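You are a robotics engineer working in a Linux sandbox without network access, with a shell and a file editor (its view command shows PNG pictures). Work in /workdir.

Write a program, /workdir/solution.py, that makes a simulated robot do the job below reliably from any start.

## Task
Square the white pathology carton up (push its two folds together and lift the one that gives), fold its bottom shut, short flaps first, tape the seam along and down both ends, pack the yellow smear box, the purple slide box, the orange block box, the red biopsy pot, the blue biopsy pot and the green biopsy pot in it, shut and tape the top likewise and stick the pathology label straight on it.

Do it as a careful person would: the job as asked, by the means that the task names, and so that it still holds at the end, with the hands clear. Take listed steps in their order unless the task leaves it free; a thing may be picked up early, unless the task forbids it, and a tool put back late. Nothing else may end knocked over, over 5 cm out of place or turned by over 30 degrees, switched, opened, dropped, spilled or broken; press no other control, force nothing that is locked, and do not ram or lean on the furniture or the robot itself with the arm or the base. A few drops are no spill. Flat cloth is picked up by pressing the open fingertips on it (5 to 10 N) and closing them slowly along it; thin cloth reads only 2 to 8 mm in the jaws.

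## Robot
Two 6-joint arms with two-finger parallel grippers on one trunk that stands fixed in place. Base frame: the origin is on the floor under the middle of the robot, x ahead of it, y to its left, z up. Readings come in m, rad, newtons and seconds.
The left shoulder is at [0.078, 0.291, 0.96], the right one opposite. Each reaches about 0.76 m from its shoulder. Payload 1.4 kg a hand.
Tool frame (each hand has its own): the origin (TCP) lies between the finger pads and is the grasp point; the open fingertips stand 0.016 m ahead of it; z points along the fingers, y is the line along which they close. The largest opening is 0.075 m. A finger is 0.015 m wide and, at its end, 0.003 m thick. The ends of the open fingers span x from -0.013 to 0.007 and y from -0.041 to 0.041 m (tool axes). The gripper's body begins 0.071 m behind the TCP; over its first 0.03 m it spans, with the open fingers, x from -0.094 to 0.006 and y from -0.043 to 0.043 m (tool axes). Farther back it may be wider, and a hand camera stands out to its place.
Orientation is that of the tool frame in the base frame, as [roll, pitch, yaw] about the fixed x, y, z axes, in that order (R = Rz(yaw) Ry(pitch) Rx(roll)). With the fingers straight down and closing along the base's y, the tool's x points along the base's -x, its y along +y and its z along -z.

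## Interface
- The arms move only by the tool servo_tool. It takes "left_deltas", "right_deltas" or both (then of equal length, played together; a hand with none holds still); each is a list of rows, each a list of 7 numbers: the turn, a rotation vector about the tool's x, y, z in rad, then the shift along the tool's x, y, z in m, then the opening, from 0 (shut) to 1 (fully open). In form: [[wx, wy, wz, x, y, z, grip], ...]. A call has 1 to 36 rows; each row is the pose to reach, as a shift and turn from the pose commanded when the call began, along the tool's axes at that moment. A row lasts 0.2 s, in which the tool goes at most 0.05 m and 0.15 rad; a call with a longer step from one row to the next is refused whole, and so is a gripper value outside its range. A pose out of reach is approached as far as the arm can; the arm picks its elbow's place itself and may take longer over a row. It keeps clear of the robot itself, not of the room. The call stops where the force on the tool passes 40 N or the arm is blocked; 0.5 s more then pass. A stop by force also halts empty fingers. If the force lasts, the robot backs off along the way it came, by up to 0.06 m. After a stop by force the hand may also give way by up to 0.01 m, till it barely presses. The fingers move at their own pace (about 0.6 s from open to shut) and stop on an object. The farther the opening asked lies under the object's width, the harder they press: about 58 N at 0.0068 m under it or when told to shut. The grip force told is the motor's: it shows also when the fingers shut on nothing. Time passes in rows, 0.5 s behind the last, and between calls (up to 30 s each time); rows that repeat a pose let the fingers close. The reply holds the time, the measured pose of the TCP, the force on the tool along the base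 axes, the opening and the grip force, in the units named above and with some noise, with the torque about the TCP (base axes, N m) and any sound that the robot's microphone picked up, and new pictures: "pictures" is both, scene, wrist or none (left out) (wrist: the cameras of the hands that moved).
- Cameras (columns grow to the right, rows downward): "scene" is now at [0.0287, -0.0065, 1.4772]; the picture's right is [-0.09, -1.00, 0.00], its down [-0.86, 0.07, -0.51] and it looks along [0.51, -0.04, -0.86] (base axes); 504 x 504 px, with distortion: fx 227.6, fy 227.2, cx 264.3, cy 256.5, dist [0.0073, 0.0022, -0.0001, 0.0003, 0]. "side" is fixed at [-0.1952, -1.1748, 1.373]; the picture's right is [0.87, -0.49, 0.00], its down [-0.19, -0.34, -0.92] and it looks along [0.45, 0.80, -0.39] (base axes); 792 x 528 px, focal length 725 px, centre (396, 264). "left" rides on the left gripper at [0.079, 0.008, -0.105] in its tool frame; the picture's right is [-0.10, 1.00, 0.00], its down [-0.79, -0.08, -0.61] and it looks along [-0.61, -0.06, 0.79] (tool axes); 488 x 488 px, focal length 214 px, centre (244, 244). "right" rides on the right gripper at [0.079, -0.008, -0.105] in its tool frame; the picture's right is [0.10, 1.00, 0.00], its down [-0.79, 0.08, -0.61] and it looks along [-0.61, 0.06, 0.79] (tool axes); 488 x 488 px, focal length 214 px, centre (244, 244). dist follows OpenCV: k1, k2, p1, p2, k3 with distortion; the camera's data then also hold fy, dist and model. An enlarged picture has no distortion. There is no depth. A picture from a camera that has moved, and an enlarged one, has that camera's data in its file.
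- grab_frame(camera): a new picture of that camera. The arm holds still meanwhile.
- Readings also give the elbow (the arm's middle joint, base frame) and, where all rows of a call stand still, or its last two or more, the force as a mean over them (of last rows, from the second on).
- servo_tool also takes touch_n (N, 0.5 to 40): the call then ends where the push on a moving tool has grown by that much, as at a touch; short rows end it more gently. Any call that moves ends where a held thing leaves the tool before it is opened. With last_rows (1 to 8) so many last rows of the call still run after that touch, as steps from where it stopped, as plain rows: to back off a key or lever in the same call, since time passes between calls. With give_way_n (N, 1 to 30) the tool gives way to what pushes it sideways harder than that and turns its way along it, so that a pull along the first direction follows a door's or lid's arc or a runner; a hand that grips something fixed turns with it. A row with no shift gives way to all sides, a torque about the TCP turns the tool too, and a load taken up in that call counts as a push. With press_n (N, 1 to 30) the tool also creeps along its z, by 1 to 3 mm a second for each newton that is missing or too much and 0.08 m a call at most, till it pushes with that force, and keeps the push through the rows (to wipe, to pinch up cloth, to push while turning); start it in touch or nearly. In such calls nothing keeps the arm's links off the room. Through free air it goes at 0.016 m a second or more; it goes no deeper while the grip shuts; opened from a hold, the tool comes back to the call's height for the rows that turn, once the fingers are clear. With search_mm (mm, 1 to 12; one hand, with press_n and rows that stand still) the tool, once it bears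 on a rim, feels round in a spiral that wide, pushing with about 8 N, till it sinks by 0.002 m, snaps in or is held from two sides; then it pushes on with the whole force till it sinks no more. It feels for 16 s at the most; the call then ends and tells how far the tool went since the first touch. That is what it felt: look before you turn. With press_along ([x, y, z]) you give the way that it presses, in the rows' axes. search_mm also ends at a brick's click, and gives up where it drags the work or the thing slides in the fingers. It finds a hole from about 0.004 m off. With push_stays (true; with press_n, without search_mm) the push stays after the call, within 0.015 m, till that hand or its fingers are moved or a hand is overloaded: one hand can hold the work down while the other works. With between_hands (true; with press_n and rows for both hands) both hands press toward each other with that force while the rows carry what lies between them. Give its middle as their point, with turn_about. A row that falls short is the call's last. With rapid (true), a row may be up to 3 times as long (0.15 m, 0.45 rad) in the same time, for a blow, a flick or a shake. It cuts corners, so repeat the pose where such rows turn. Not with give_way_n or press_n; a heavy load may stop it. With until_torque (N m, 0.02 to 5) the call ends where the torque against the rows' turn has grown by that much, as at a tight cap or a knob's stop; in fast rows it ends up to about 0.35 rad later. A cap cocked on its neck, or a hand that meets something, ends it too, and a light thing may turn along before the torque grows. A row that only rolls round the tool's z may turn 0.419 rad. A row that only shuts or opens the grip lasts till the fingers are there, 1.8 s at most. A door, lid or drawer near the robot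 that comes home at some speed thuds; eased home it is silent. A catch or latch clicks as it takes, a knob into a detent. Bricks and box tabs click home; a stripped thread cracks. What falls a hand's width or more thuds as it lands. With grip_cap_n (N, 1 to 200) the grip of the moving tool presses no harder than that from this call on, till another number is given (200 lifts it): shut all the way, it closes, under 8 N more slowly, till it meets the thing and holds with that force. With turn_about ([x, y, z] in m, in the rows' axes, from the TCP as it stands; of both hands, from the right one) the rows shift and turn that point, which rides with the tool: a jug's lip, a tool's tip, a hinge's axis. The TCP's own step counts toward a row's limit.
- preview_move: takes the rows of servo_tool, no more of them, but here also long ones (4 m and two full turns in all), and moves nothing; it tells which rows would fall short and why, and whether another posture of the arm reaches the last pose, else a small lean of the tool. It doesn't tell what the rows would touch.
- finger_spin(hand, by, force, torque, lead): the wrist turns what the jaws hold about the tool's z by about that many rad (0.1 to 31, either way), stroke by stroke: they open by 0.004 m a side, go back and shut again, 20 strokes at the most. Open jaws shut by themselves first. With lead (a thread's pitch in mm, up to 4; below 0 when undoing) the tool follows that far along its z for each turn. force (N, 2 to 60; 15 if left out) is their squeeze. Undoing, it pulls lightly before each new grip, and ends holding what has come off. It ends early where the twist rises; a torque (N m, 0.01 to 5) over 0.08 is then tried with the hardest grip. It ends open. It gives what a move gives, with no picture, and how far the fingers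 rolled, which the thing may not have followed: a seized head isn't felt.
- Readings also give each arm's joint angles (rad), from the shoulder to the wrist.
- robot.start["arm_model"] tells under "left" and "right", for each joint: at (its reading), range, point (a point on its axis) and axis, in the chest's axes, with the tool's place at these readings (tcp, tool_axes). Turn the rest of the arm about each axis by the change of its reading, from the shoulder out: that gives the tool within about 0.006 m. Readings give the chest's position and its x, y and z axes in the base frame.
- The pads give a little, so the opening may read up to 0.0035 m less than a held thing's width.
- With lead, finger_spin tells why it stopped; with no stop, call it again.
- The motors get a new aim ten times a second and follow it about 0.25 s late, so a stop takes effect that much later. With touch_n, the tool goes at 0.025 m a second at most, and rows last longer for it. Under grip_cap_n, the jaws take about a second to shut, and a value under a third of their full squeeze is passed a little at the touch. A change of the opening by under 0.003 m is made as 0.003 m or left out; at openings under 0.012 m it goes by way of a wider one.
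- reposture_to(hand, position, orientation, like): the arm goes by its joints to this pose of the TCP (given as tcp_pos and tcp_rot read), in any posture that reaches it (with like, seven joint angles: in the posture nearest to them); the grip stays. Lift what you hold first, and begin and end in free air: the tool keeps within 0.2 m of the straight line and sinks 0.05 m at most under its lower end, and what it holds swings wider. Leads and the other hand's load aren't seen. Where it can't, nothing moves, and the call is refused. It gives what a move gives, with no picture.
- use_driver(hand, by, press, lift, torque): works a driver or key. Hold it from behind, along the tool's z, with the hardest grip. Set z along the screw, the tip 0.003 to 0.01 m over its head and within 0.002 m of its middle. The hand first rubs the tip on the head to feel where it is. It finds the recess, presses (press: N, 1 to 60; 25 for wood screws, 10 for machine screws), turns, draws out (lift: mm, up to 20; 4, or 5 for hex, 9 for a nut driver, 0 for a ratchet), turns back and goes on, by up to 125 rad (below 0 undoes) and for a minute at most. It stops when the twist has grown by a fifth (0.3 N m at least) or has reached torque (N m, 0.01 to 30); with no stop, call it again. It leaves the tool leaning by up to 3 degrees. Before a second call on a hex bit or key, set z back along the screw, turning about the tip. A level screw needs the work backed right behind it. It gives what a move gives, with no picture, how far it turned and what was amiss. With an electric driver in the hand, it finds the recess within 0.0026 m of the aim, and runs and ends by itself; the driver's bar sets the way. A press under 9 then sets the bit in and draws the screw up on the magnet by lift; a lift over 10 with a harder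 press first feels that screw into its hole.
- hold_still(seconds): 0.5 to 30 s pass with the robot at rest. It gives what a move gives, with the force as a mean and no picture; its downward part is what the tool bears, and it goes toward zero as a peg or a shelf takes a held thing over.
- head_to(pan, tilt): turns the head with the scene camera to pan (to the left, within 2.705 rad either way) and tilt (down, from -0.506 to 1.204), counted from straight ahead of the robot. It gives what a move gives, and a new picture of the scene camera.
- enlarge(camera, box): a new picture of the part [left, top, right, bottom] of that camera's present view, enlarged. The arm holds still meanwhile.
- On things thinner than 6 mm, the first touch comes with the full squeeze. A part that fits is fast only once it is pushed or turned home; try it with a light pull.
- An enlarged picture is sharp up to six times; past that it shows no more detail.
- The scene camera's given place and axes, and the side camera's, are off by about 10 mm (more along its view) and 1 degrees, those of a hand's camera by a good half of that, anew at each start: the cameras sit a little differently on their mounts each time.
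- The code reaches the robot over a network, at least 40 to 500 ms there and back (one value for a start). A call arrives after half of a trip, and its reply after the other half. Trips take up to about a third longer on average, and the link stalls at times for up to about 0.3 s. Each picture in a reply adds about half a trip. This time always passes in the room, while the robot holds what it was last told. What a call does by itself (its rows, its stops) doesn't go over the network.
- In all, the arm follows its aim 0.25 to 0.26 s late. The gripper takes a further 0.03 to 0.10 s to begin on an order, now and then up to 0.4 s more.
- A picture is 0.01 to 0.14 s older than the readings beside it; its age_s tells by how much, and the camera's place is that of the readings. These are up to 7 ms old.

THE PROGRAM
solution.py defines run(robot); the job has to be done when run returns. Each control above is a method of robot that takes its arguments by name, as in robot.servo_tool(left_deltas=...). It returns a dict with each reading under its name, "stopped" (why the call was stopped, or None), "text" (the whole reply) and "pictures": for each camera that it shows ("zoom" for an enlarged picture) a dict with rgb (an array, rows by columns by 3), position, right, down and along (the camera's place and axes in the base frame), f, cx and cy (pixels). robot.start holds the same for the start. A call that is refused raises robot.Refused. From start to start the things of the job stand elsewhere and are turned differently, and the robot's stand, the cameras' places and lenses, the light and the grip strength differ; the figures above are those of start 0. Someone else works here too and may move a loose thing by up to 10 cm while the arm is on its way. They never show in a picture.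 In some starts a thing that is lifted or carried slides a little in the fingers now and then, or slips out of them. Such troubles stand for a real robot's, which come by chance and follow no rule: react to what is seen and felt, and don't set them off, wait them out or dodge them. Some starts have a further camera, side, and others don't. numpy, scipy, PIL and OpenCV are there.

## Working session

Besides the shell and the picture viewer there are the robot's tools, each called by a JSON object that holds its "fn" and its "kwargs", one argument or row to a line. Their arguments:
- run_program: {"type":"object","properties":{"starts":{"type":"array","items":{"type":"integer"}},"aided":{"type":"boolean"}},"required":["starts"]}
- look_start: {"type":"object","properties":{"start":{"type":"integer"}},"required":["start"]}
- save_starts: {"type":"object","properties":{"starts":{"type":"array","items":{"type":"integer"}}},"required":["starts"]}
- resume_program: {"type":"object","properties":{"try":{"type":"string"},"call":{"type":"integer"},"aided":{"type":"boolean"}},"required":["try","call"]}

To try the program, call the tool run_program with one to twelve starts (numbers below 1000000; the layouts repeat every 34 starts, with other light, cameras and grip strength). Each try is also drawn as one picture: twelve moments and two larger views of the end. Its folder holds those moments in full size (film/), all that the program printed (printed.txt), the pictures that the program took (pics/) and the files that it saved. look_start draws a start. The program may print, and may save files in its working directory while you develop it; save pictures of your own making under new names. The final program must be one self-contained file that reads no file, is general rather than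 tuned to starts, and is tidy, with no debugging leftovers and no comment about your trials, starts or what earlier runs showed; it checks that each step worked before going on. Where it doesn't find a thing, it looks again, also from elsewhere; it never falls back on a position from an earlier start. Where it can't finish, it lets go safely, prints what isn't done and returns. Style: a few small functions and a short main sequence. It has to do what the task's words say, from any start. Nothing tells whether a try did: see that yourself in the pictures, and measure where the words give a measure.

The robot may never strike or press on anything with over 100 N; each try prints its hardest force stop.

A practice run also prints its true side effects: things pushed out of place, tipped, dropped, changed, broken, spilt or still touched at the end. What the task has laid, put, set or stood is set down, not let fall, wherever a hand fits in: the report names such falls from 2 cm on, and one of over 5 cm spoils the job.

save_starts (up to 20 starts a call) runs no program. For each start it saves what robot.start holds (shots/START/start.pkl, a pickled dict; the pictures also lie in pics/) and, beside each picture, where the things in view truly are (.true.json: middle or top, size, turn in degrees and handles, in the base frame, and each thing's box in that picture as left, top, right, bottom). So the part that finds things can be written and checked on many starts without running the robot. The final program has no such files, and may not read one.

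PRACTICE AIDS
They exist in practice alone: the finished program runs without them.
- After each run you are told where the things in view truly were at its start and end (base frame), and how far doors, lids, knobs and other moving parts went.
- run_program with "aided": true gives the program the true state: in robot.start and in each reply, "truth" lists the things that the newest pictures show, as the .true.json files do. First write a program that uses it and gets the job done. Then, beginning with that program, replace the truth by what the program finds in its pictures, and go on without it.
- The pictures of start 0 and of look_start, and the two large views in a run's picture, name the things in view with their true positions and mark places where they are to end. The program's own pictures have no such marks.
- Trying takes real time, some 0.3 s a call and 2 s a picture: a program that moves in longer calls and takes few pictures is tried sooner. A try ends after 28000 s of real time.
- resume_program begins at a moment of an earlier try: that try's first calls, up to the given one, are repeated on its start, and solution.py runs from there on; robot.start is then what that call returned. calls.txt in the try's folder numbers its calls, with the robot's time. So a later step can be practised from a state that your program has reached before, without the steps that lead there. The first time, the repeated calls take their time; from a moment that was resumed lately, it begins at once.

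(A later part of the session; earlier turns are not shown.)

{"fn": "run_program", "kwargs": {
  "starts": [2069,2040,2063,2066,2045,2046,2047,2048],
  "aided": true
}}

```text
start 2069: the program ran to its end; ended at 2038 s after 1262 calls; force stops 0; side effects: none; picture: runs/126_start2069/film.png
truly, at the start (base frame, m): white pathology carton middle [0.508, 0.015, 0.742], turned -85.0 degrees; yellow smear box middle [0.425, 0.199, 0.755], turned 9.0 degrees; white pathology carton inside top [0.464, 0.011, 0.818], turned -85.0 degrees; purple slide box middle [0.403, 0.367, 0.759], turned 10.0 degrees; orange block box middle [0.414, 0.283, 0.761], turned 4.0 degrees; red biopsy pot middle [0.497, 0.379, 0.765], turned 7.0 degrees; blue biopsy pot middle [0.509, 0.295, 0.765], turned 7.0 degrees; green biopsy pot middle [0.52, 0.211, 0.765], turned 7.0 degrees; pathology label middle [0.537, -0.508, 0.815], turned -103.0 degrees; white pathology carton front bottom flap middle [0.42, 0.007, 0.742], turned to 0.0 degrees (shut 90.0, open 0.0); white pathology carton left bottom flap middle [0.42, 0.042, 0.748], turned to 0.0 degrees (shut 90.0, open 0.0); white pathology carton back bottom flap middle [0.432, -0.142, 0.751], turned to 0.0 degrees (shut 90.0, open 0.0); white pathology carton right bottom flap middle [0.439, -0.177, 0.744], turned to -0.0 degrees (shut 90.0, open 0.0); specimen tray middle [0.454, 0.288, 0.746], turned 7.0 degrees; white pathology carton left wall middle [0.505, 0.05, 0.748], turned to 2.0 degrees (shut 90.0, open 0.0); white pathology carton back wall middle [0.521, -0.135, 0.751], turned to 178.0 degrees (shut 90.0, open 0.0)
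truly, at the end (base frame, m): white pathology carton middle [0.436, 0.021, 0.792], turned 91.0 degrees; yellow smear box middle [0.481, 0.015, 0.757], turned 89.0 degrees; white pathology carton inside top [0.513, 0.022, 0.748], turned 91.0 degrees; purple slide box middle [0.545, 0.028, 0.76], turned 92.0 degrees; orange block box middle [0.476, 0.092, 0.764], turned 94.0 degrees; red biopsy pot middle [0.545, 0.089, 0.768], turned 162.0 degrees; blue biopsy pot middle [0.544, -0.043, 0.768], turned 14.0 degrees; green biopsy pot middle [0.481, -0.046, 0.768], turned 1.0 degrees; pathology label middle [0.475, 0.019, 0.845], turned 1.0 degrees; label feeder middle [0.562, -0.514, 0.777], turned -103.0 degrees; specimen tray middle [0.454, 0.288, 0.746], turned 7.0 degrees; red tape gun middle [0.521, -0.337, 0.769], turned 4.0 degrees
truly, parts that move: white pathology carton front bottom flap turns from 90 (shut) to 0 (open) degrees: 0 at the start, -7.3 to 90.3 on the way, 90 at the end; white pathology carton left bottom flap turns from 90 (shut) to 0 (open) degrees: 0 at the start, 0 to 148.5 on the way, 89.7 at the end; white pathology carton back bottom flap turns from 90 (shut) to 0 (open) degrees: 0 at the start, -13.9 to 90.3 on the way, 90 at the end; white pathology carton right bottom flap turns from 90 (shut) to 0 (open) degrees: -0 at the start, -0 to 147.3 on the way, 89.7 at the end; white pathology carton left wall turns from 90 (shut) to 0 (open) degrees: 2 at the start, 2 to 135 on the way, 88.9 at the end; white pathology carton back wall turns from 90 (shut) to 0 (open) degrees: 178 at the start, 45 to 178 on the way, 91.1 at the end; white pathology carton left top flap turns from 90 (shut) to 0 (open) degrees: 0 at the start, -2.1 to 130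 on the way, 89.9 at the end; white pathology carton front top flap turns from 90 (shut) to 0 (open) degrees: 0 at the start, -13.3 to 90.3 on the way, 90.2 at the end
fold_short_flaps has not worked: the short flaps do not stay down.
   RETRY 338 shorts fold_sho:1605 the short flaps do not stay down

start 2040: the program ran to its end; ended at 2373 s after 1390 calls; force stops 0; side effects: none; picture: runs/126_start2040/film.png
truly, at the start (base frame, m): white pathology carton middle [0.516, 0.008, 0.742], turned -83.0 degrees; yellow smear box middle [0.5, 0.395, 0.755], turned -170.0 degrees; white pathology carton inside top [0.472, 0.003, 0.818], turned -83.0 degrees; purple slide box middle [0.525, 0.227, 0.759], turned -169.0 degrees; orange block box middle [0.513, 0.311, 0.761], turned -175.0 degrees; red biopsy pot middle [0.431, 0.213, 0.765], turned -172.0 degrees; blue biopsy pot middle [0.419, 0.297, 0.765], turned -172.0 degrees; green biopsy pot middle [0.406, 0.381, 0.765], turned -172.0 degrees; pathology label middle [0.476, -0.505, 0.815], turned -110.0 degrees; white pathology carton back bottom flap middle [0.445, -0.151, 0.751], turned to 0.0 degrees (shut 90.0, open 0.0); white pathology carton front bottom flap middle [0.428, -0.002, 0.742], turned to 0.0 degrees (shut 90.0, open 0.0); white pathology carton left bottom flap middle [0.428, 0.033, 0.748], turned to 0.0 degrees (shut 90.0, open 0.0); white pathology carton back wall middle [0.533, -0.141, 0.751], turned to 178.0 degrees (shut 90.0, open 0.0); white pathology carton left wall middle [0.512, 0.043, 0.748], turned to 2.0 degrees (shut 90.0, open 0.0); white pathology carton back top flap middle [0.622, -0.131, 0.751], turned to 0.0 degrees (shut 90.0, open 0.0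); white pathology carton front top flap middle [0.604, 0.018, 0.742], turned to 0.0 degrees (shut 90.0, open 0.0)
truly, at the end (base frame, m): white pathology carton middle [0.433, 0.023, 0.792], turned 92.0 degrees; yellow smear box middle [0.479, 0.021, 0.756], turned -87.0 degrees; white pathology carton inside top [0.51, 0.026, 0.748], turned 92.0 degrees; purple slide box middle [0.542, 0.033, 0.76], turned -86.0 degrees; orange block box middle [0.478, 0.094, 0.764], turned -87.0 degrees; red biopsy pot middle [0.548, 0.098, 0.768], turned -19.0 degrees; blue biopsy pot middle [0.542, -0.036, 0.768], turned -167.0 degrees; green biopsy pot middle [0.476, -0.04, 0.768], turned 165.0 degrees; pathology label middle [0.48, 0.022, 0.846], turned 3.0 degrees; label feeder middle [0.5, -0.514, 0.777], turned -110.0 degrees; specimen tray middle [0.474, 0.311, 0.746], turned -173.0 degrees
truly, parts that move: white pathology carton back bottom flap turns from 90 (shut) to 0 (open) degrees: 0 at the start, -13.1 to 90.3 on the way, 90 at the end; white pathology carton front bottom flap turns from 90 (shut) to 0 (open) degrees: 0 at the start, -7.6 to 90.3 on the way, 90 at the end; white pathology carton left bottom flap turns from 90 (shut) to 0 (open) degrees: 0 at the start, 0 to 149 on the way, 89.7 at the end; white pathology carton back wall turns from 90 (shut) to 0 (open) degrees: 178 at the start, 45 to 178 on the way, 91 at the end; white pathology carton left wall turns from 90 (shut) to 0 (open) degrees: 2 at the start, 2 to 135 on the way, 89 at the end; white pathology carton back top flap turns from 90 (shut) to 0 (open) degrees: 0 at the start, -4.9 to 90.3 on the way, 90.2 at the end; white pathology carton front top flap turns from 90 (shut) to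 0 (open) degrees: 0 at the start, -11.1 to 90.3 on the way, 90.2 at the end; white pathology carton left top flap turns from 90 (shut) to 0 (open) degrees: 0 at the start, -2.5 to 130 on the way, 89.9 at the end
fold_short_flaps has not worked: the carton is not seen.
   RETRY 332 shorts fold_sho:1591 plough:1566 approach:1317 find_box:1076 locate:1018 the carton is not seen
fold_short_flaps has not worked: the carton is not seen.
   RETRY 372 shorts fold_sho:1586 shift_bo:1648 find_box:1076 locate:1018 the carton is not seen
fold_short_flaps has not worked: the carton is not seen.
   RETRY 412 shorts fold_sho:1586 shift_bo:1648 find_box:1076 locate:1018 the carton is not seen

start 2063: the program ran to its end; ended at 2220 s after 1400 calls; force stops 1, the hardest at 40 N; side effects: none; picture: runs/126_start2063/film.png
truly, at the start (base frame, m): white pathology carton middle [0.52, -0.032, 0.742], turned -91.0 degrees; yellow smear box middle [0.471, 0.225, 0.755], turned -12.0 degrees; white pathology carton inside top [0.476, -0.031, 0.818], turned -91.0 degrees; purple slide box middle [0.511, 0.39, 0.759], turned -11.0 degrees; orange block box middle [0.491, 0.308, 0.761], turned -18.0 degrees; red biopsy pot middle [0.604, 0.368, 0.765], turned -14.0 degrees; blue biopsy pot middle [0.584, 0.285, 0.765], turned -14.0 degrees; green biopsy pot middle [0.564, 0.203, 0.765], turned -14.0 degrees; pathology label middle [0.492, -0.554, 0.815], turned -81.0 degrees; white pathology carton front bottom flap middle [0.432, -0.03, 0.742], turned to 0.0 degrees (shut 90.0, open 0.0); white pathology carton left bottom flap middle [0.436, 0.005, 0.748], turned to 0.0 degrees (shut 90.0, open 0.0); white pathology carton back bottom flap middle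 [0.429, -0.18, 0.751], turned to 0.0 degrees (shut 90.0, open 0.0); white pathology carton right bottom flap middle [0.432, -0.215, 0.744], turned to -0.0 degrees (shut 90.0, open 0.0); white pathology carton left wall middle [0.521, 0.003, 0.748], turned to 2.0 degrees (shut 90.0, open 0.0); white pathology carton back wall middle [0.517, -0.182, 0.751], turned to 178.0 degrees (shut 90.0, open 0.0); white pathology carton right wall middle [0.517, -0.217, 0.744], turned to 2.0 degrees (shut 90.0, open 0.0)
truly, at the end (base frame, m): white pathology carton middle [0.433, 0.016, 0.792], turned 90.0 degrees; yellow smear box middle [0.47, 0.021, 0.756], turned 90.0 degrees; white pathology carton inside top [0.51, 0.016, 0.748], turned 90.0 degrees; purple slide box middle [0.541, 0.022, 0.76], turned 91.0 degrees; orange block box middle [0.476, 0.093, 0.764], turned 90.0 degrees; red biopsy pot middle [0.54, 0.083, 0.768], turned 139.0 degrees; blue biopsy pot middle [0.541, -0.049, 0.768], turned -30.0 degrees; green biopsy pot middle [0.476, -0.043, 0.768], turned -24.0 degrees; pathology label middle [0.477, 0.013, 0.845], turned -1.0 degrees; label feeder middle [0.518, -0.55, 0.777], turned -81.0 degrees
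truly, parts that move: white pathology carton front bottom flap turns from 90 (shut) to 0 (open) degrees: 0 at the start, -13.2 to 90.3 on the way, 90 at the end; white pathology carton left bottom flap turns from 90 (shut) to 0 (open) degrees: 0 at the start, 0 to 146.4 on the way, 89.7 at the end; white pathology carton back bottom flap turns from 90 (shut) to 0 (open) degrees: 0 at the start, -26 to 90.3 on the way, 90 at the end; white pathology carton right bottom flap turns from 90 (shut) to 0 (open) degrees: -0 at the start, -0 to 146.4 on the way, 89.7 at the end; white pathology carton left wall turns from 90 (shut) to 0 (open) degrees: 2 at the start, 2 to 105.7 on the way, 88.8 at the end; white pathology carton back wall turns from 90 (shut) to 0 (open) degrees: 178 at the start, 45 to 178 on the way, 91.2 at the end; white pathology carton right wall turns from 90 (shut) to 0 (open) degrees: 2 at the start, 2 to 135 on the way, 88.8 at the end; white pathology carton left top flap turns from 90 (shut) to 0 (open) degrees: 0 at the start, -3.1 to 130 on the way, 89.9 at the end
   NOTE 192 square ['stopped in row 3 (left hand): the force on the tool passed its limit at 40 N (the readings are from after the stop); the commanded pose is now the measured one']
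square_up has not worked: stopped in row 3 (left hand): the force on the tool passed its limit at 40 N (the readings are from after the stop); the commanded pose is now the measured one.
   RETRY 192 square square_u:1450 lift_fol:1433 <genexpr:1433 gives:1428 check_st:384 stopped in row 3 (left hand): the force on the tool passed i
fold_short_flaps has not worked: the right hand cannot reach [ 0.57  -0.057  0.877].
   RETRY 342 shorts fold_sho:1591 plough:1566 approach:1320 the right hand cannot reach [ 0.57  -0.057  0.877]
fold_short_flaps has not worked: the short flaps do not stay down.
   RETRY 1035 shorts2 fold_sho:1605 the short flaps do not stay down

start 2066: the program ran to its end; ended at 1806 s after 1167 calls; force stops 0; side effects: none; picture: runs/126_start2066/film.png
truly, at the start (base frame, m): white pathology carton middle [0.395, 0.144, 0.742], turned -123.0 degrees; yellow smear box middle [0.297, 0.521, 0.755], turned -102.0 degrees; white pathology carton inside top [0.358, 0.168, 0.818], turned -123.0 degrees; purple slide box middle [0.462, 0.481, 0.759], turned -101.0 degrees; orange block box middle [0.379, 0.501, 0.761], turned -108.0 degrees; red biopsy pot middle [0.439, 0.389, 0.765], turned -104.0 degrees; blue biopsy pot middle [0.357, 0.409, 0.765], turned -104.0 degrees; green biopsy pot middle [0.274, 0.429, 0.765], turned -104.0 degrees; pathology label middle [0.395, -0.444, 0.815], turned -64.0 degrees; white pathology carton back bottom flap middle [0.239, 0.067, 0.751], turned to 0.0 degrees (shut 90.0, open 0.0); white pathology carton back wall middle [0.313, 0.018, 0.751], turned to 178.0 degrees (shut 90.0, open 0.0); white pathology carton right bottom flap middle [0.223, 0.035, 0.744], turned to -0.0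 degrees (shut 90.0, open 0.0); white pathology carton back top flap middle [0.387, -0.03, 0.751], turned to 0.0 degrees (shut 90.0, open 0.0); white pathology carton front bottom flap middle [0.32, 0.192, 0.742], turned to 0.0 degrees (shut 90.0, open 0.0); specimen tray middle [0.37, 0.462, 0.746], turned -104.0 degrees; white pathology carton left bottom flap middle [0.343, 0.22, 0.748], turned to 0.0 degrees (shut 90.0, open 0.0)
truly, at the end (base frame, m): white pathology carton middle [0.435, 0.032, 0.792], turned 90.0 degrees; yellow smear box middle [0.476, 0.036, 0.756], turned -89.0 degrees; white pathology carton inside top [0.512, 0.032, 0.748], turned 90.0 degrees; purple slide box middle [0.541, 0.038, 0.76], turned -89.0 degrees; orange block box middle [0.478, 0.109, 0.764], turned -91.0 degrees; red biopsy pot middle [0.549, 0.1, 0.768], turned -96.0 degrees; blue biopsy pot middle [0.545, -0.037, 0.768], turned -122.0 degrees; green biopsy pot middle [0.476, -0.038, 0.768], turned 87.0 degrees; pathology label middle [0.48, 0.027, 0.846], turned 0.0 degrees; specimen tray middle [0.37, 0.463, 0.746], turned -104.0 degrees; label feeder middle [0.419, -0.433, 0.777], turned -64.0 degrees; pink patient top middle [0.607, -0.453, 0.784], its own corners (two of the hem, then the upper outer ends) [[0.616, -0.547, 0.744], [0.588, -0.443, 0.742], [0.736, -0.534, 0.752], [0.548, -0.522, 0.741]], the middle of its top edge [0.64, -0.343, 0.744], 12% lying open; red tape gun middle [0.383, -0.228, 0.769], turned 13.0 degrees
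truly, parts that move: white pathology carton back bottom flap turns from 90 (shut) to 0 (open) degrees: 0 at the start, -21 to 90.3 on the way, 90 at the end; white pathology carton back wall turns from 90 (shut) to 0 (open) degrees: 178 at the start, 45 to 178 on the way, 90.9 at the end; white pathology carton right bottom flap turns from 90 (shut) to 0 (open) degrees: -0 at the start, -0 to 141.9 on the way, 89.7 at the end; white pathology carton back top flap turns from 90 (shut) to 0 (open) degrees: 0 at the start, -4.5 to 90.3 on the way, 90.2 at the end; white pathology carton front bottom flap turns from 90 (shut) to 0 (open) degrees: 0 at the start, -8.2 to 90.3 on the way, 90 at the end; white pathology carton left bottom flap turns from 90 (shut) to 0 (open) degrees: 0 at the start, 0 to 147.5 on the way, 89.7 at the end; white pathology carton left wall turns from 90 (shut) to 0 (open) degrees: 2 at the start, 2 to 135 on the way, 89.1 at the end; white pathology carton left top flap turns from 90 (shut) to 0 (open) degrees: 0 at the start, -1.8 to 130 on the way, 89.9 at the end
   NOTE 933 longs2 ["left hand out of reach, approached as far as the arm can: row 10 (row 10: the arm would meet the robot's body; short by 0.009 m and 0.0 rad)"]
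   NOTE 934 longs2 ["left hand out of reach, approached as far as the arm can: row 1 (row 1: the arm would meet the robot's body; short by 0.009 m and 0.0 rad)"]

start 2045: the program ran to its end; ended at 2590 s after 1628 calls; force stops 3, the hardest at 62 N; side effects: none; picture: runs/126_start2045/film.png
truly, at the start (base frame, m): white pathology carton middle [0.45, 0.143, 0.742], turned -74.0 degrees; yellow smear box middle [0.521, 0.558, 0.755], turned 149.0 degrees; white pathology carton inside top [0.407, 0.131, 0.818], turned -74.0 degrees; purple slide box middle [0.428, 0.415, 0.759], turned 150.0 degrees; orange block box middle [0.475, 0.486, 0.761], turned 143.0 degrees; red biopsy pot middle [0.349, 0.467, 0.765], turned 147.0 degrees; blue biopsy pot middle [0.395, 0.538, 0.765], turned 147.0 degrees; green biopsy pot middle [0.441, 0.609, 0.765], turned 147.0 degrees; pathology label middle [0.454, -0.371, 0.815], turned -86.0 degrees; white pathology carton back bottom flap middle [0.405, -0.025, 0.751], turned to 0.0 degrees (shut 90.0, open 0.0); white pathology carton front bottom flap middle [0.364, 0.119, 0.742], turned to 0.0 degrees (shut 90.0, open 0.0); white pathology carton right bottom flap middle [0.418, -0.058, 0.744], turned to -0.0 degrees (shut 90.0, open 0.0); white pathology carton left bottom flap middle [0.358, 0.154, 0.748], turned to 0.0 degrees (shut 90.0, open 0.0); white pathology carton back wall middle [0.49, -0.001, 0.751], turned to 178.0 degrees (shut 90.0, open 0.0); white pathology carton right wall middle [0.5, -0.035, 0.744], turned to 2.0 degrees (shut 90.0, open 0.0); white pathology carton left wall middle [0.44, 0.177, 0.748], turned to 2.0 degrees (shut 90.0, open 0.0)
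truly, at the end (base frame, m): white pathology carton middle [0.426, 0.043, 0.792], turned 93.0 degrees; yellow smear box middle [0.469, 0.042, 0.756], turned -87.0 degrees; white pathology carton inside top [0.503, 0.047, 0.748], turned 93.0 degrees; purple slide box middle [0.538, 0.043, 0.761], turned -87.0 degrees; orange block box middle [0.473, 0.114, 0.764], turned -87.0 degrees; red biopsy pot middle [0.536, 0.114, 0.768], turned 161.0 degrees; blue biopsy pot middle [0.547, -0.02, 0.768], turned -10.0 degrees; green biopsy pot middle [0.474, -0.019, 0.768], turned -14.0 degrees; pathology label middle [0.466, 0.04, 0.845], turned 2.0 degrees; specimen tray middle [0.441, 0.508, 0.746], turned 147.0 degrees; label feeder middle [0.48, -0.37, 0.777], turned -86.0 degrees
truly, parts that move: white pathology carton back bottom flap turns from 90 (shut) to 0 (open) degrees: 0 at the start, -24.7 to 90.3 on the way, 90 at the end; white pathology carton front bottom flap turns from 90 (shut) to 0 (open) degrees: 0 at the start, -8.3 to 90.3 on the way, 90 at the end; white pathology carton right bottom flap turns from 90 (shut) to 0 (open) degrees: -0 at the start, -0.4 to 142.3 on the way, 89.7 at the end; white pathology carton left bottom flap turns from 90 (shut) to 0 (open) degrees: 0 at the start, 0 to 145.7 on the way, 89.7 at the end; white pathology carton back wall turns from 90 (shut) to 0 (open) degrees: 178 at the start, 45 to 178 on the way, 91 at the end; white pathology carton right wall turns from 90 (shut) to 0 (open) degrees: 2 at the start, 2 to 135 on the way, 89 at the end; white pathology carton left wall turns from 90 (shut) to 0 (open) degrees: 2 at the start, 2 to 135 on the way, 89 at the end; white pathology carton left top flap turns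 from 90 (shut) to 0 (open) degrees: 0 at the start, -3.2 to 130 on the way, 89.9 at the end
he arm can: row 1 (row 1: the arm would meet the robot's body; short by 0.062 m and 0.035 rad)"]
   NOTE 760 tape ["right hand out of reach, approached as far as the arm can: row 1 (row 1: the arm would meet the robot's body; short by 0.06 m and 0.035 rad)"]
   NOTE 761 tape ["right hand out of reach, approached as far as the arm can: row 1 (row 1: the arm would meet the robot's body; short by 0.029 m and 0.017 rad)"]
   NOTE 762 tape ["right hand out of reach, approached as far as the arm can: row 1 (row 1: the arm would meet the robot's body; short by 0.047 m and 0.017 rad)"]
   NOTE 763 tape ["right hand out of reach, approached as far as the arm can: row 1 (row 1: the arm would meet the robot's body; short by 0.047 m and 0.017 rad)"]
   NOTE 764 tape ["right hand out of reach, approached as far as the arm can: row 1 (row 1: the arm would meet the robot's body; short by 0.043 m and 0.017 rad)"]
   NOTE 765 tape ["right hand out of reach, approached as far as the arm can: row 1 (row 1: the arm would meet the robot's body; short by 0.043 m and 0.017 rad)"]
   NOTE 766 tape ['stopped in row 2 (right hand): the force on the tool passed its limit at 51 N (the readings are from after the stop); the commanded pose is now the measured one']
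tape has not worked: stopped in row 2 (right hand): the force on the tool passed its limit at 51 N (the readings are from after the stop); the commanded pose is now the measured one.
   RETRY 767 tape tape:2002 fetch_gu:1902 take_gun:1860 check_st:384 stopped in row 2 (right hand): the force on the tool passed 
   NOTE 773 tape ["right hand out of reach, approached as far as the arm can: row 1 (row 1: the arm would meet the robot's body; short by 0.015 m and 0.07 rad)", "stopped in row 1 (right hand): the arm was blocked (ar
   NOTE 794 tape ['stopped in row 7 (left hand): the held thing left the tool; the commanded pose is now the measured one']
tape has not worked: stopped in row 7 (left hand): the held thing left the tool; the commanded pose is now the measured one.
   RETRY 794 tape tape:2001 hold_shu:1731 check_st:384 stopped in row 7 (left hand): the held thing left the tool; 
   NOTE 850 tape ['the right forearm leant on something, up to 5 N']
   NOTE 851 tape ['the right forearm leant on something, up to 9 N']
   NOTE 852 tape ['the right forearm leant on something, up to 15 N']
   NOTE 853 tape ['the right forearm leant on something, up to 18 N']
   NOTE 854 tape ['the right forearm leant on something, up to 13 N']

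start 2046: the program ran to its end; ended at 1744 s after 1130 calls; force stops 0; side effects: none; picture: runs/126_start2046/film.png
truly, at the start (base frame, m): white pathology carton middle [0.451, 0.075, 0.742], turned -72.0 degrees; yellow smear box middle [0.339, 0.296, 0.755], turned -10.0 degrees; white pathology carton inside top [0.409, 0.061, 0.818], turned -72.0 degrees; purple slide box middle [0.373, 0.462, 0.759], turned -9.0 degrees; orange block box middle [0.356, 0.379, 0.761], turned -16.0 degrees; red biopsy pot middle [0.466, 0.443, 0.765], turned -12.0 degrees; blue biopsy pot middle [0.449, 0.36, 0.765], turned -12.0 degrees; green biopsy pot middle [0.432, 0.277, 0.765], turned -12.0 degrees; pathology label middle [0.416, -0.459, 0.815], turned -75.0 degrees; white pathology carton left bottom flap middle [0.359, 0.082, 0.748], turned to 0.0 degrees (shut 90.0, open 0.0); white pathology carton front bottom flap middle [0.367, 0.047, 0.742], turned to 0.0 degrees (shut 90.0, open 0.0); specimen tray middle [0.395, 0.371, 0.746], turned -12.0 degrees; white pathology carton back bottom flap middle [0.413, -0.095, 0.751], turned to 0.0 degrees (shut 90.0, open 0.0); white pathology carton left wall middle [0.44, 0.108, 0.748], turned to 2.0 degrees (shut 90.0, open 0.0); white pathology carton right bottom flap middle [0.428, -0.127, 0.744], turned to -0.0 degrees (shut 90.0, open 0.0); white pathology carton back wall middle [0.498, -0.068, 0.751], turned to 178.0 degrees (shut 90.0, open 0.0)
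truly, at the end (base frame, m): white pathology carton middle [0.438, 0.015, 0.792], turned 90.0 degrees; yellow smear box middle [0.479, 0.02, 0.756], turned 90.0 degrees; white pathology carton inside top [0.514, 0.015, 0.748], turned 90.0 degrees; purple slide box middle [0.549, 0.015, 0.762], turned 94.0 degrees; orange block box middle [0.482, 0.093, 0.764], turned 88.0 degrees; red biopsy pot middle [0.551, 0.08, 0.768], turned 140.0 degrees; blue biopsy pot middle [0.55, -0.049, 0.768], turned -31.0 degrees; green biopsy pot middle [0.48, -0.052, 0.768], turned -18.0 degrees; pathology label middle [0.48, 0.01, 0.845], turned 0.0 degrees; label feeder middle [0.441, -0.452, 0.777], turned -75.0 degrees; specimen tray middle [0.395, 0.371, 0.746], turned -12.0 degrees; red tape gun middle [0.434, -0.272, 0.769], turned -13.0 degrees
truly, parts that move: white pathology carton left bottom flap turns from 90 (shut) to 0 (open) degrees: 0 at the start, 0 to 147.9 on the way, 89.7 at the end; white pathology carton front bottom flap turns from 90 (shut) to 0 (open) degrees: 0 at the start, -6.9 to 90.3 on the way, 90 at the end; white pathology carton back bottom flap turns from 90 (shut) to 0 (open) degrees: 0 at the start, -14.5 to 90.3 on the way, 90 at the end; white pathology carton left wall turns from 90 (shut) to 0 (open) degrees: 2 at the start, 2 to 96.8 on the way, 89.1 at the end; white pathology carton right bottom flap turns from 90 (shut) to 0 (open) degrees: -0 at the start, -0 to 146.5 on the way, 89.7 at the end; white pathology carton back wall turns from 90 (shut) to 0 (open) degrees: 178 at the start, 45 to 178 on the way, 90.9 at the end; white pathology carton left top flap turns from 90 (shut) to 0 (open) degrees: 0 at the start, -2 to 130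 on the way, 89.9 at the end; white pathology carton front top flap turns from 90 (shut) to 0 (open) degrees: 0 at the start, -9.2 to 90.3 on the way, 90.2 at the end
   NOTE 551 stand2 ["right hand out of reach, approached as far as the arm can: row 1 (row 1: the arm can't take that pose from this posture; short by 0.0 m and 0.052 rad)"]

start 2047: the program ran to its end; ended at 2201 s after 1299 calls; force stops 0; side effects: none; picture: runs/126_start2047/film.png
truly, at the start (base frame, m): white pathology carton middle [0.5, 0.113, 0.742], turned -102.0 degrees; yellow smear box middle [0.513, 0.509, 0.755], turned -172.0 degrees; white pathology carton inside top [0.457, 0.122, 0.818], turned -102.0 degrees; purple slide box middle [0.531, 0.34, 0.759], turned -171.0 degrees; orange block box middle [0.522, 0.425, 0.761], turned -178.0 degrees; red biopsy pot middle [0.437, 0.33, 0.765], turned -174.0 degrees; blue biopsy pot middle [0.428, 0.415, 0.765], turned -174.0 degrees; green biopsy pot middle [0.419, 0.499, 0.765], turned -174.0 degrees; pathology label middle [0.527, -0.405, 0.815], turned -90.0 degrees; white pathology carton back bottom flap middle [0.382, -0.016, 0.751], turned to 0.0 degrees (shut 90.0, open 0.0); white pathology carton right bottom flap middle [0.379, -0.051, 0.744], turned to -0.0 degrees (shut 90.0, open 0.0); specimen tray middle [0.482, 0.421, 0.746], turned -174.0 degrees; white pathology carton front bottom flap middle [0.413, 0.131, 0.742], turned to 0.0 degrees (shut 90.0, open 0.0); white pathology carton back wall middle [0.469, -0.034, 0.751], turned to 178.0 degrees (shut 90.0, open 0.0); white pathology carton left bottom flap middle [0.424, 0.164, 0.748], turned to 0.0 degrees (shut 90.0, open 0.0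); white pathology carton left wall middle [0.507, 0.147, 0.748], turned to 2.0 degrees (shut 90.0, open 0.0)
truly, at the end (base frame, m): white pathology carton middle [0.437, 0.014, 0.792], turned 91.0 degrees; yellow smear box middle [0.47, 0.018, 0.756], turned -89.0 degrees; white pathology carton inside top [0.513, 0.015, 0.748], turned 91.0 degrees; purple slide box middle [0.546, 0.021, 0.761], turned -86.0 degrees; orange block box middle [0.482, 0.09, 0.764], turned -91.0 degrees; red biopsy pot middle [0.548, 0.084, 0.768], turned -25.0 degrees; blue biopsy pot middle [0.549, -0.05, 0.768], turned 168.0 degrees; green biopsy pot middle [0.479, -0.055, 0.768], turned 19.0 degrees; pathology label middle [0.477, 0.017, 0.845], turned 2.0 degrees; specimen tray middle [0.482, 0.421, 0.746], turned -174.0 degrees; label feeder middle [0.553, -0.404, 0.777], turned -90.0 degrees
truly, parts that move: white pathology carton back bottom flap turns from 90 (shut) to 0 (open) degrees: 0 at the start, -16.8 to 90.3 on the way, 90 at the end; white pathology carton right bottom flap turns from 90 (shut) to 0 (open) degrees: -0 at the start, -0.1 to 145.9 on the way, 89.7 at the end; white pathology carton front bottom flap turns from 90 (shut) to 0 (open) degrees: 0 at the start, -6.4 to 90.3 on the way, 90 at the end; white pathology carton back wall turns from 90 (shut) to 0 (open) degrees: 178 at the start, 45 to 178 on the way, 90.1 at the end; white pathology carton left bottom flap turns from 90 (shut) to 0 (open) degrees: 0 at the start, 0 to 147.6 on the way, 89.7 at the end; white pathology carton left wall turns from 90 (shut) to 0 (open) degrees: 2 at the start, 2 to 135 on the way, 89.9 at the end; white pathology carton back top flap turns from 90 (shut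) to 0 (open) degrees: 0 at the start, -4.5 to 90.3 on the way, 90.2 at the end; white pathology carton left top flap turns from 90 (shut) to 0 (open) degrees: 0 at the start, -2.4 to 130 on the way, 89.9 at the end
fold_short_flaps has not worked: the right hand cannot reach [ 0.559 -0.088  0.877].
   RETRY 291 shorts fold_sho:1591 plough:1566 approach:1320 the right hand cannot reach [ 0.559 -0.088  0.877]
   NOTE 989 longs2 ['stopped in row 6 (left hand): the held thing left the tool; the commanded pose is now the measured one']
   NOTE 1010 longs2 ['stopped in row 5 (left hand): the held thing left the tool; the commanded pose is now the measured one']
fold_long_flaps has not worked: the long flaps do not stay down.
   RETRY 1018 longs2 fold_lon:1709 the long flaps do not stay down

start 2048: the program ran to its end; ended at 1936 s after 1226 calls; force stops 0; side effects: none; picture: runs/126_start2048/film.png
truly, at the start (base frame, m): white pathology carton middle [0.458, -0.01, 0.742], turned -104.0 degrees; yellow smear box middle [0.508, 0.379, 0.755], turned -172.0 degrees; white pathology carton inside top [0.414, 0.001, 0.818], turned -104.0 degrees; purple slide box middle [0.525, 0.21, 0.759], turned -171.0 degrees; orange block box middle [0.516, 0.295, 0.761], turned -178.0 degrees; red biopsy pot middle [0.43, 0.201, 0.765], turned -174.0 degrees; blue biopsy pot middle [0.422, 0.285, 0.765], turned -174.0 degrees; green biopsy pot middle [0.414, 0.37, 0.765], turned -174.0 degrees; pathology label middle [0.427, -0.543, 0.815], turned -106.0 degrees; white pathology carton back bottom flap middle [0.335, -0.134, 0.751], turned to 0.0 degrees (shut 90.0, open 0.0); white pathology carton right bottom flap middle [0.33, -0.169, 0.744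], turned to -0.0 degrees (shut 90.0, open 0.0); white pathology carton front bottom flap middle [0.371, 0.011, 0.742], turned to 0.0 degrees (shut 90.0, open 0.0); white pathology carton back wall middle [0.421, -0.156, 0.751], turned to 178.0 degrees (shut 90.0, open 0.0); white pathology carton left bottom flap middle [0.384, 0.045, 0.748], turned to 0.0 degrees (shut 90.0, open 0.0); white pathology carton right wall middle [0.413, -0.19, 0.744], turned to 2.0 degrees (shut 90.0, open 0.0); white pathology carton left wall middle [0.466, 0.024, 0.748], turned to 2.0 degrees (shut 90.0, open 0.0)
truly, at the end (base frame, m): white pathology carton middle [0.435, 0.019, 0.792], turned 92.0 degrees; yellow smear box middle [0.471, 0.025, 0.756], turned -87.0 degrees; white pathology carton inside top [0.511, 0.021, 0.748], turned 92.0 degrees; purple slide box middle [0.543, 0.028, 0.76], turned -88.0 degrees; orange block box middle [0.471, 0.097, 0.764], turned -89.0 degrees; red biopsy pot middle [0.544, 0.096, 0.768], turned -32.0 degrees; blue biopsy pot middle [0.543, -0.039, 0.768], turned -175.0 degrees; green biopsy pot middle [0.48, -0.045, 0.768], turned 155.0 degrees; pathology label middle [0.482, 0.018, 0.846], turned 2.0 degrees; label feeder middle [0.452, -0.55, 0.777], turned -106.0 degrees; red tape gun middle [0.487, -0.37, 0.769], turned -7.0 degrees; specimen tray middle [0.477, 0.291, 0.746], turned -174.0 degrees
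truly, parts that move: white pathology carton back bottom flap turns from 90 (shut) to 0 (open) degrees: 0 at the start, -12.4 to 90.3 on the way, 90 at the end; white pathology carton right bottom flap turns from 90 (shut) to 0 (open) degrees: -0 at the start, -0.1 to 143.6 on the way, 89.7 at the end; white pathology carton front bottom flap turns from 90 (shut) to 0 (open) degrees: 0 at the start, -6.7 to 90.3 on the way, 90 at the end; white pathology carton back wall turns from 90 (shut) to 0 (open) degrees: 178 at the start, 45 to 178 on the way, 91 at the end; white pathology carton left bottom flap turns from 90 (shut) to 0 (open) degrees: 0 at the start, 0 to 148.1 on the way, 89.7 at the end; white pathology carton right wall turns from 90 (shut) to 0 (open) degrees: 2 at the start, 2 to 135 on the way, 89 at the end; white pathology carton left wall turns from 90 (shut) to 0 (open) degrees: 2 at the start, 2 to 135 on the way, 89 at the end; white pathology carton left top flap turns from 90 (shut) to 0 (open) degrees: 0 at the start, -1.8 to 130 on the way, 89.9 at the end
stand_up has not worked: the carton has not turned over.
   RETRY 593 stand2 stand_up:1533 overturn:1488 the carton has not turned over
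   NOTE 620 stand2 ["right hand out of reach, approached as far as the arm can: row 1 (row 1: the arm can't take that pose from this posture; short by 0.0 m and 0.052 rad)"]
```

```bash
cd /workdir; for s in 2069 2040 2063 2047; do echo "--- $s"; sed -n '/== square/,/== shorts/p' runs/126_start$s/log.txt | grep -v "^$\|ASTRAY\|carried\|released" | sed -E 's/ [lr]\[[-0-9 ]*\]//g; s/ (bw|rw|[a-z]tf)=[-0-9]*//g' | cut -c1-130 | awk '/^   fit/{n++; if (n>4) next} {print}'; done
```

```text
--- 2069
== square 223
   stand right [-1, 55, 0, 0] 0.008
   32 down  bbf=3 fbf=0 lbf=1 lw=93 rbf=-0 [0.319, -0.088, 0.854] -71.0 63
   34 stood  bbf=1 fbf=0 lbf=1 lw=90 rbf=-0 [0.386, -0.066, 0.866] -71.0 90
== stand 249
   way 7 left [1, -1, 48]
   42 spread  bbf=-3 fbf=-6 lbf=1 lw=77 rbf=-0 [0.369, -0.011, 0.866] -72.0 90
   45 ploughed  bbf=-1 lbf=2 lw=89 rbf=93 [0.36, -0.024, 0.866] -76.0 90
   fit 46 carton2 0.67/371 [431 10 15 -11 -2 -7 -3 41] bbf=-1 fbf=-1 lbf=2 lw=89 rbf=49
   52 ploughed  bbf=-1 fbf=-1 lbf=87 lw=89 rbf=49 [0.364, -0.033, 0.866] -74.0 90
   fit 53 carton2 0.70/317 [440 -23 17 -10 -2 35 -2 49] bbf=-1 fbf=-1 lbf=45 lw=88 rbf=49
   57 overfolded  lbf=146 lw=88 rbf=146 [0.364, -0.033, 0.866] -73.0 90
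   RETRY 338 shorts fold_sho:1605 the short flaps do not stay down
   62 spread  bbf=-4 fbf=-7 lbf=78 lw=87 rbf=79 [0.367, -0.039, 0.866] -62.0 90
   65 ploughed  bbf=-2 fbf=-1 lbf=96 lw=87 rbf=79 [0.358, -0.03, 0.866] -60.0 90
   68 overfolded  lbf=148 lw=87 rbf=147 [0.357, -0.028, 0.866] -60.0 90
== shorts 406
--- 2040
== square 258
   stand right [-1, 55, -20, 0] 0.0072
   42 down  bbf=3 fbf=0 lbf=1 lw=92 rbf=-0 [0.321, -0.063, 0.854] -71.0 63
   44 stood  bbf=1 fbf=0 lbf=1 lw=90 rbf=-0 [0.387, -0.041, 0.866] -71.0 90
== stand 281
   49 spread  bbf=-4 fbf=-7 lbf=1 lw=74 rbf=-0 [0.391, -0.039, 0.866] -52.0 90
   fit 50 carton2 0.42/321 [474 6 26 -1 95 8 -1 0] bbf=-1 fbf=-1 lbf=1 lw=74 rbf=-0
   fit 51 carton2 0.61/357 [439 9 40 0 75 6 0 -6] bbf=-1 fbf=-1 lbf=1 lw=74 rbf=-0
   fit 52 carton2 0.42/424 [470 5 27 -3 1 8 -2 0] 
   fit 53 carton2 0.57/443 [464 -24 41 -2 -1 0 1 -10] 
   RETRY 332 shorts fold_sho:1591 plough:1566 approach:1317 find_box:1076 locate:1018 the carton is not seen
   RETRY 372 shorts fold_sho:1586 shift_bo:1648 find_box:1076 locate:1018 the carton is not seen
   RETRY 412 shorts fold_sho:1586 shift_bo:1648 find_box:1076 locate:1018 the carton is not seen
   way 7 left [1, 1, 48]
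   141 spread  bbf=-4 fbf=-8 lbf=1 lw=73 rbf=-0 [0.382, -0.015, 0.866] -66.0 90
   154 ploughed  bbf=-2 fbf=-1 lbf=2 lw=87 rbf=88 [0.38, -0.033, 0.866] -63.0 90
   159 ploughed  bbf=-2 fbf=-1 lbf=91 lw=87 rbf=45 [0.386, -0.043, 0.866] -61.0 90
   162 overfolded  lbf=149 lw=88 rbf=142 [0.386, -0.045, 0.866] -60.0 90
== shorts 548
--- 2063
== square 262
   stand right [-1, 55, 0, 1] 0.0068000000000000005
   37 down  bbf=-7 fbf=0 lbf=-0 lw=89 rbf=0 [0.371, -0.085, 0.83] -59.0 45
   39 stood  bbf=-7 fbf=0 lbf=-0 lw=88 rbf=0 [0.448, -0.039, 0.866] -59.0 90
== stand 288
   way 7 left [1, 1, 48]
   47 spread  bbf=-10 fbf=-2 lbf=-0 lw=75 rbf=0 [0.388, -0.025, 0.866] -37.0 89
   fit 48 carton2 0.34/299 [483 32 28 -9 35 6 -3 3] bbf=-10 fbf=-1 lbf=-0 lw=75 rbf=0
   51 ploughed  bbf=-10 fbf=-1 lbf=2 lw=85 rbf=74 [0.403, -0.04, 0.866] -34.0 90
   RETRY 342 shorts fold_sho:1591 plough:1566 approach:1320 the right hand cannot reach [ 0.57  -0.057  0.877]
   way 7 left [1, 1, 48]
   60 spread  bbf=-10 fbf=-4 lbf=1 lw=73 rbf=36 [0.39, -0.042, 0.866] -46.0 90
   fit 61 carton2 0.42/298 [482 11 25 3 105 5 -2 39] bbf=-10 fbf=-1 lbf=1 lw=74 rbf=38
   fit 62 carton2 0.65/336 [442 8 43 1 -6 2 -2 37] bbf=-10 fbf=-1 lbf=1 lw=74 rbf=38
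   fit 63 carton2 0.42/415 [455 -9 34 -3 0 1 9 42] 
   73 ploughed  bbf=-10 fbf=-13 lbf=52 lw=77 rbf=38 [0.391, -0.039, 0.866] -39.0 90
   78 overfolded  lbf=146 lw=87 rbf=146 [0.398, -0.044, 0.867] -43.0 90
== shorts 445
--- 2047
== square 217
   stand right [-1, 55, 0, 0] 0.008
   33 down  bbf=-1 fbf=0 lbf=-0 lw=88 rbf=-0 [0.325, -0.076, 0.849] -66.0 59
   35 stood  bbf=-2 fbf=0 lbf=0 lw=88 rbf=-0 [0.398, -0.044, 0.866] -66.0 90
== stand 244
   40 spread  bbf=-5 fbf=-3 lbf=0 lw=74 rbf=-0 [0.388, -0.048, 0.866] -37.0 90
   fit 41 carton2 0.39/257 [495 12 32 -4 45 -7 3 12] bbf=-5 fbf=-1 lbf=0 lw=75 rbf=-0
   fit 42 carton2 0.51/378 [429 -18 42 -3 -13 0 4 5] bbf=-5 fbf=-1 lbf=0 lw=75 rbf=-0
   fit 43 carton2 0.30/426 [491 14 28 -4 1 -3 -3 12] 
   46 ploughed  bbf=-5 fbf=-1 lbf=0 lw=89 rbf=89 [0.392, -0.068, 0.866] -36.0 90
   fit 47 carton2 0.64/399 [427 1 55 -11 -6 0 -2 42] bbf=-5 lbf=0 lw=88 rbf=46
   RETRY 291 shorts fold_sho:1591 plough:1566 approach:1320 the right hand cannot reach [ 0.559 -0.088  0.877]
   way 7 left [1, 1, 48]
   56 spread  bbf=-8 fbf=-6 lbf=0 lw=80 rbf=46 [0.369, -0.027, 0.866] -57.0 90
   59 ploughed  bbf=-5 fbf=-6 lbf=54 lw=83 rbf=46 [0.377, -0.039, 0.866] -50.0 90
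   62 overfolded  lbf=148 lw=87 rbf=146 [0.382, -0.044, 0.866] -51.0 90
== shorts 376
```

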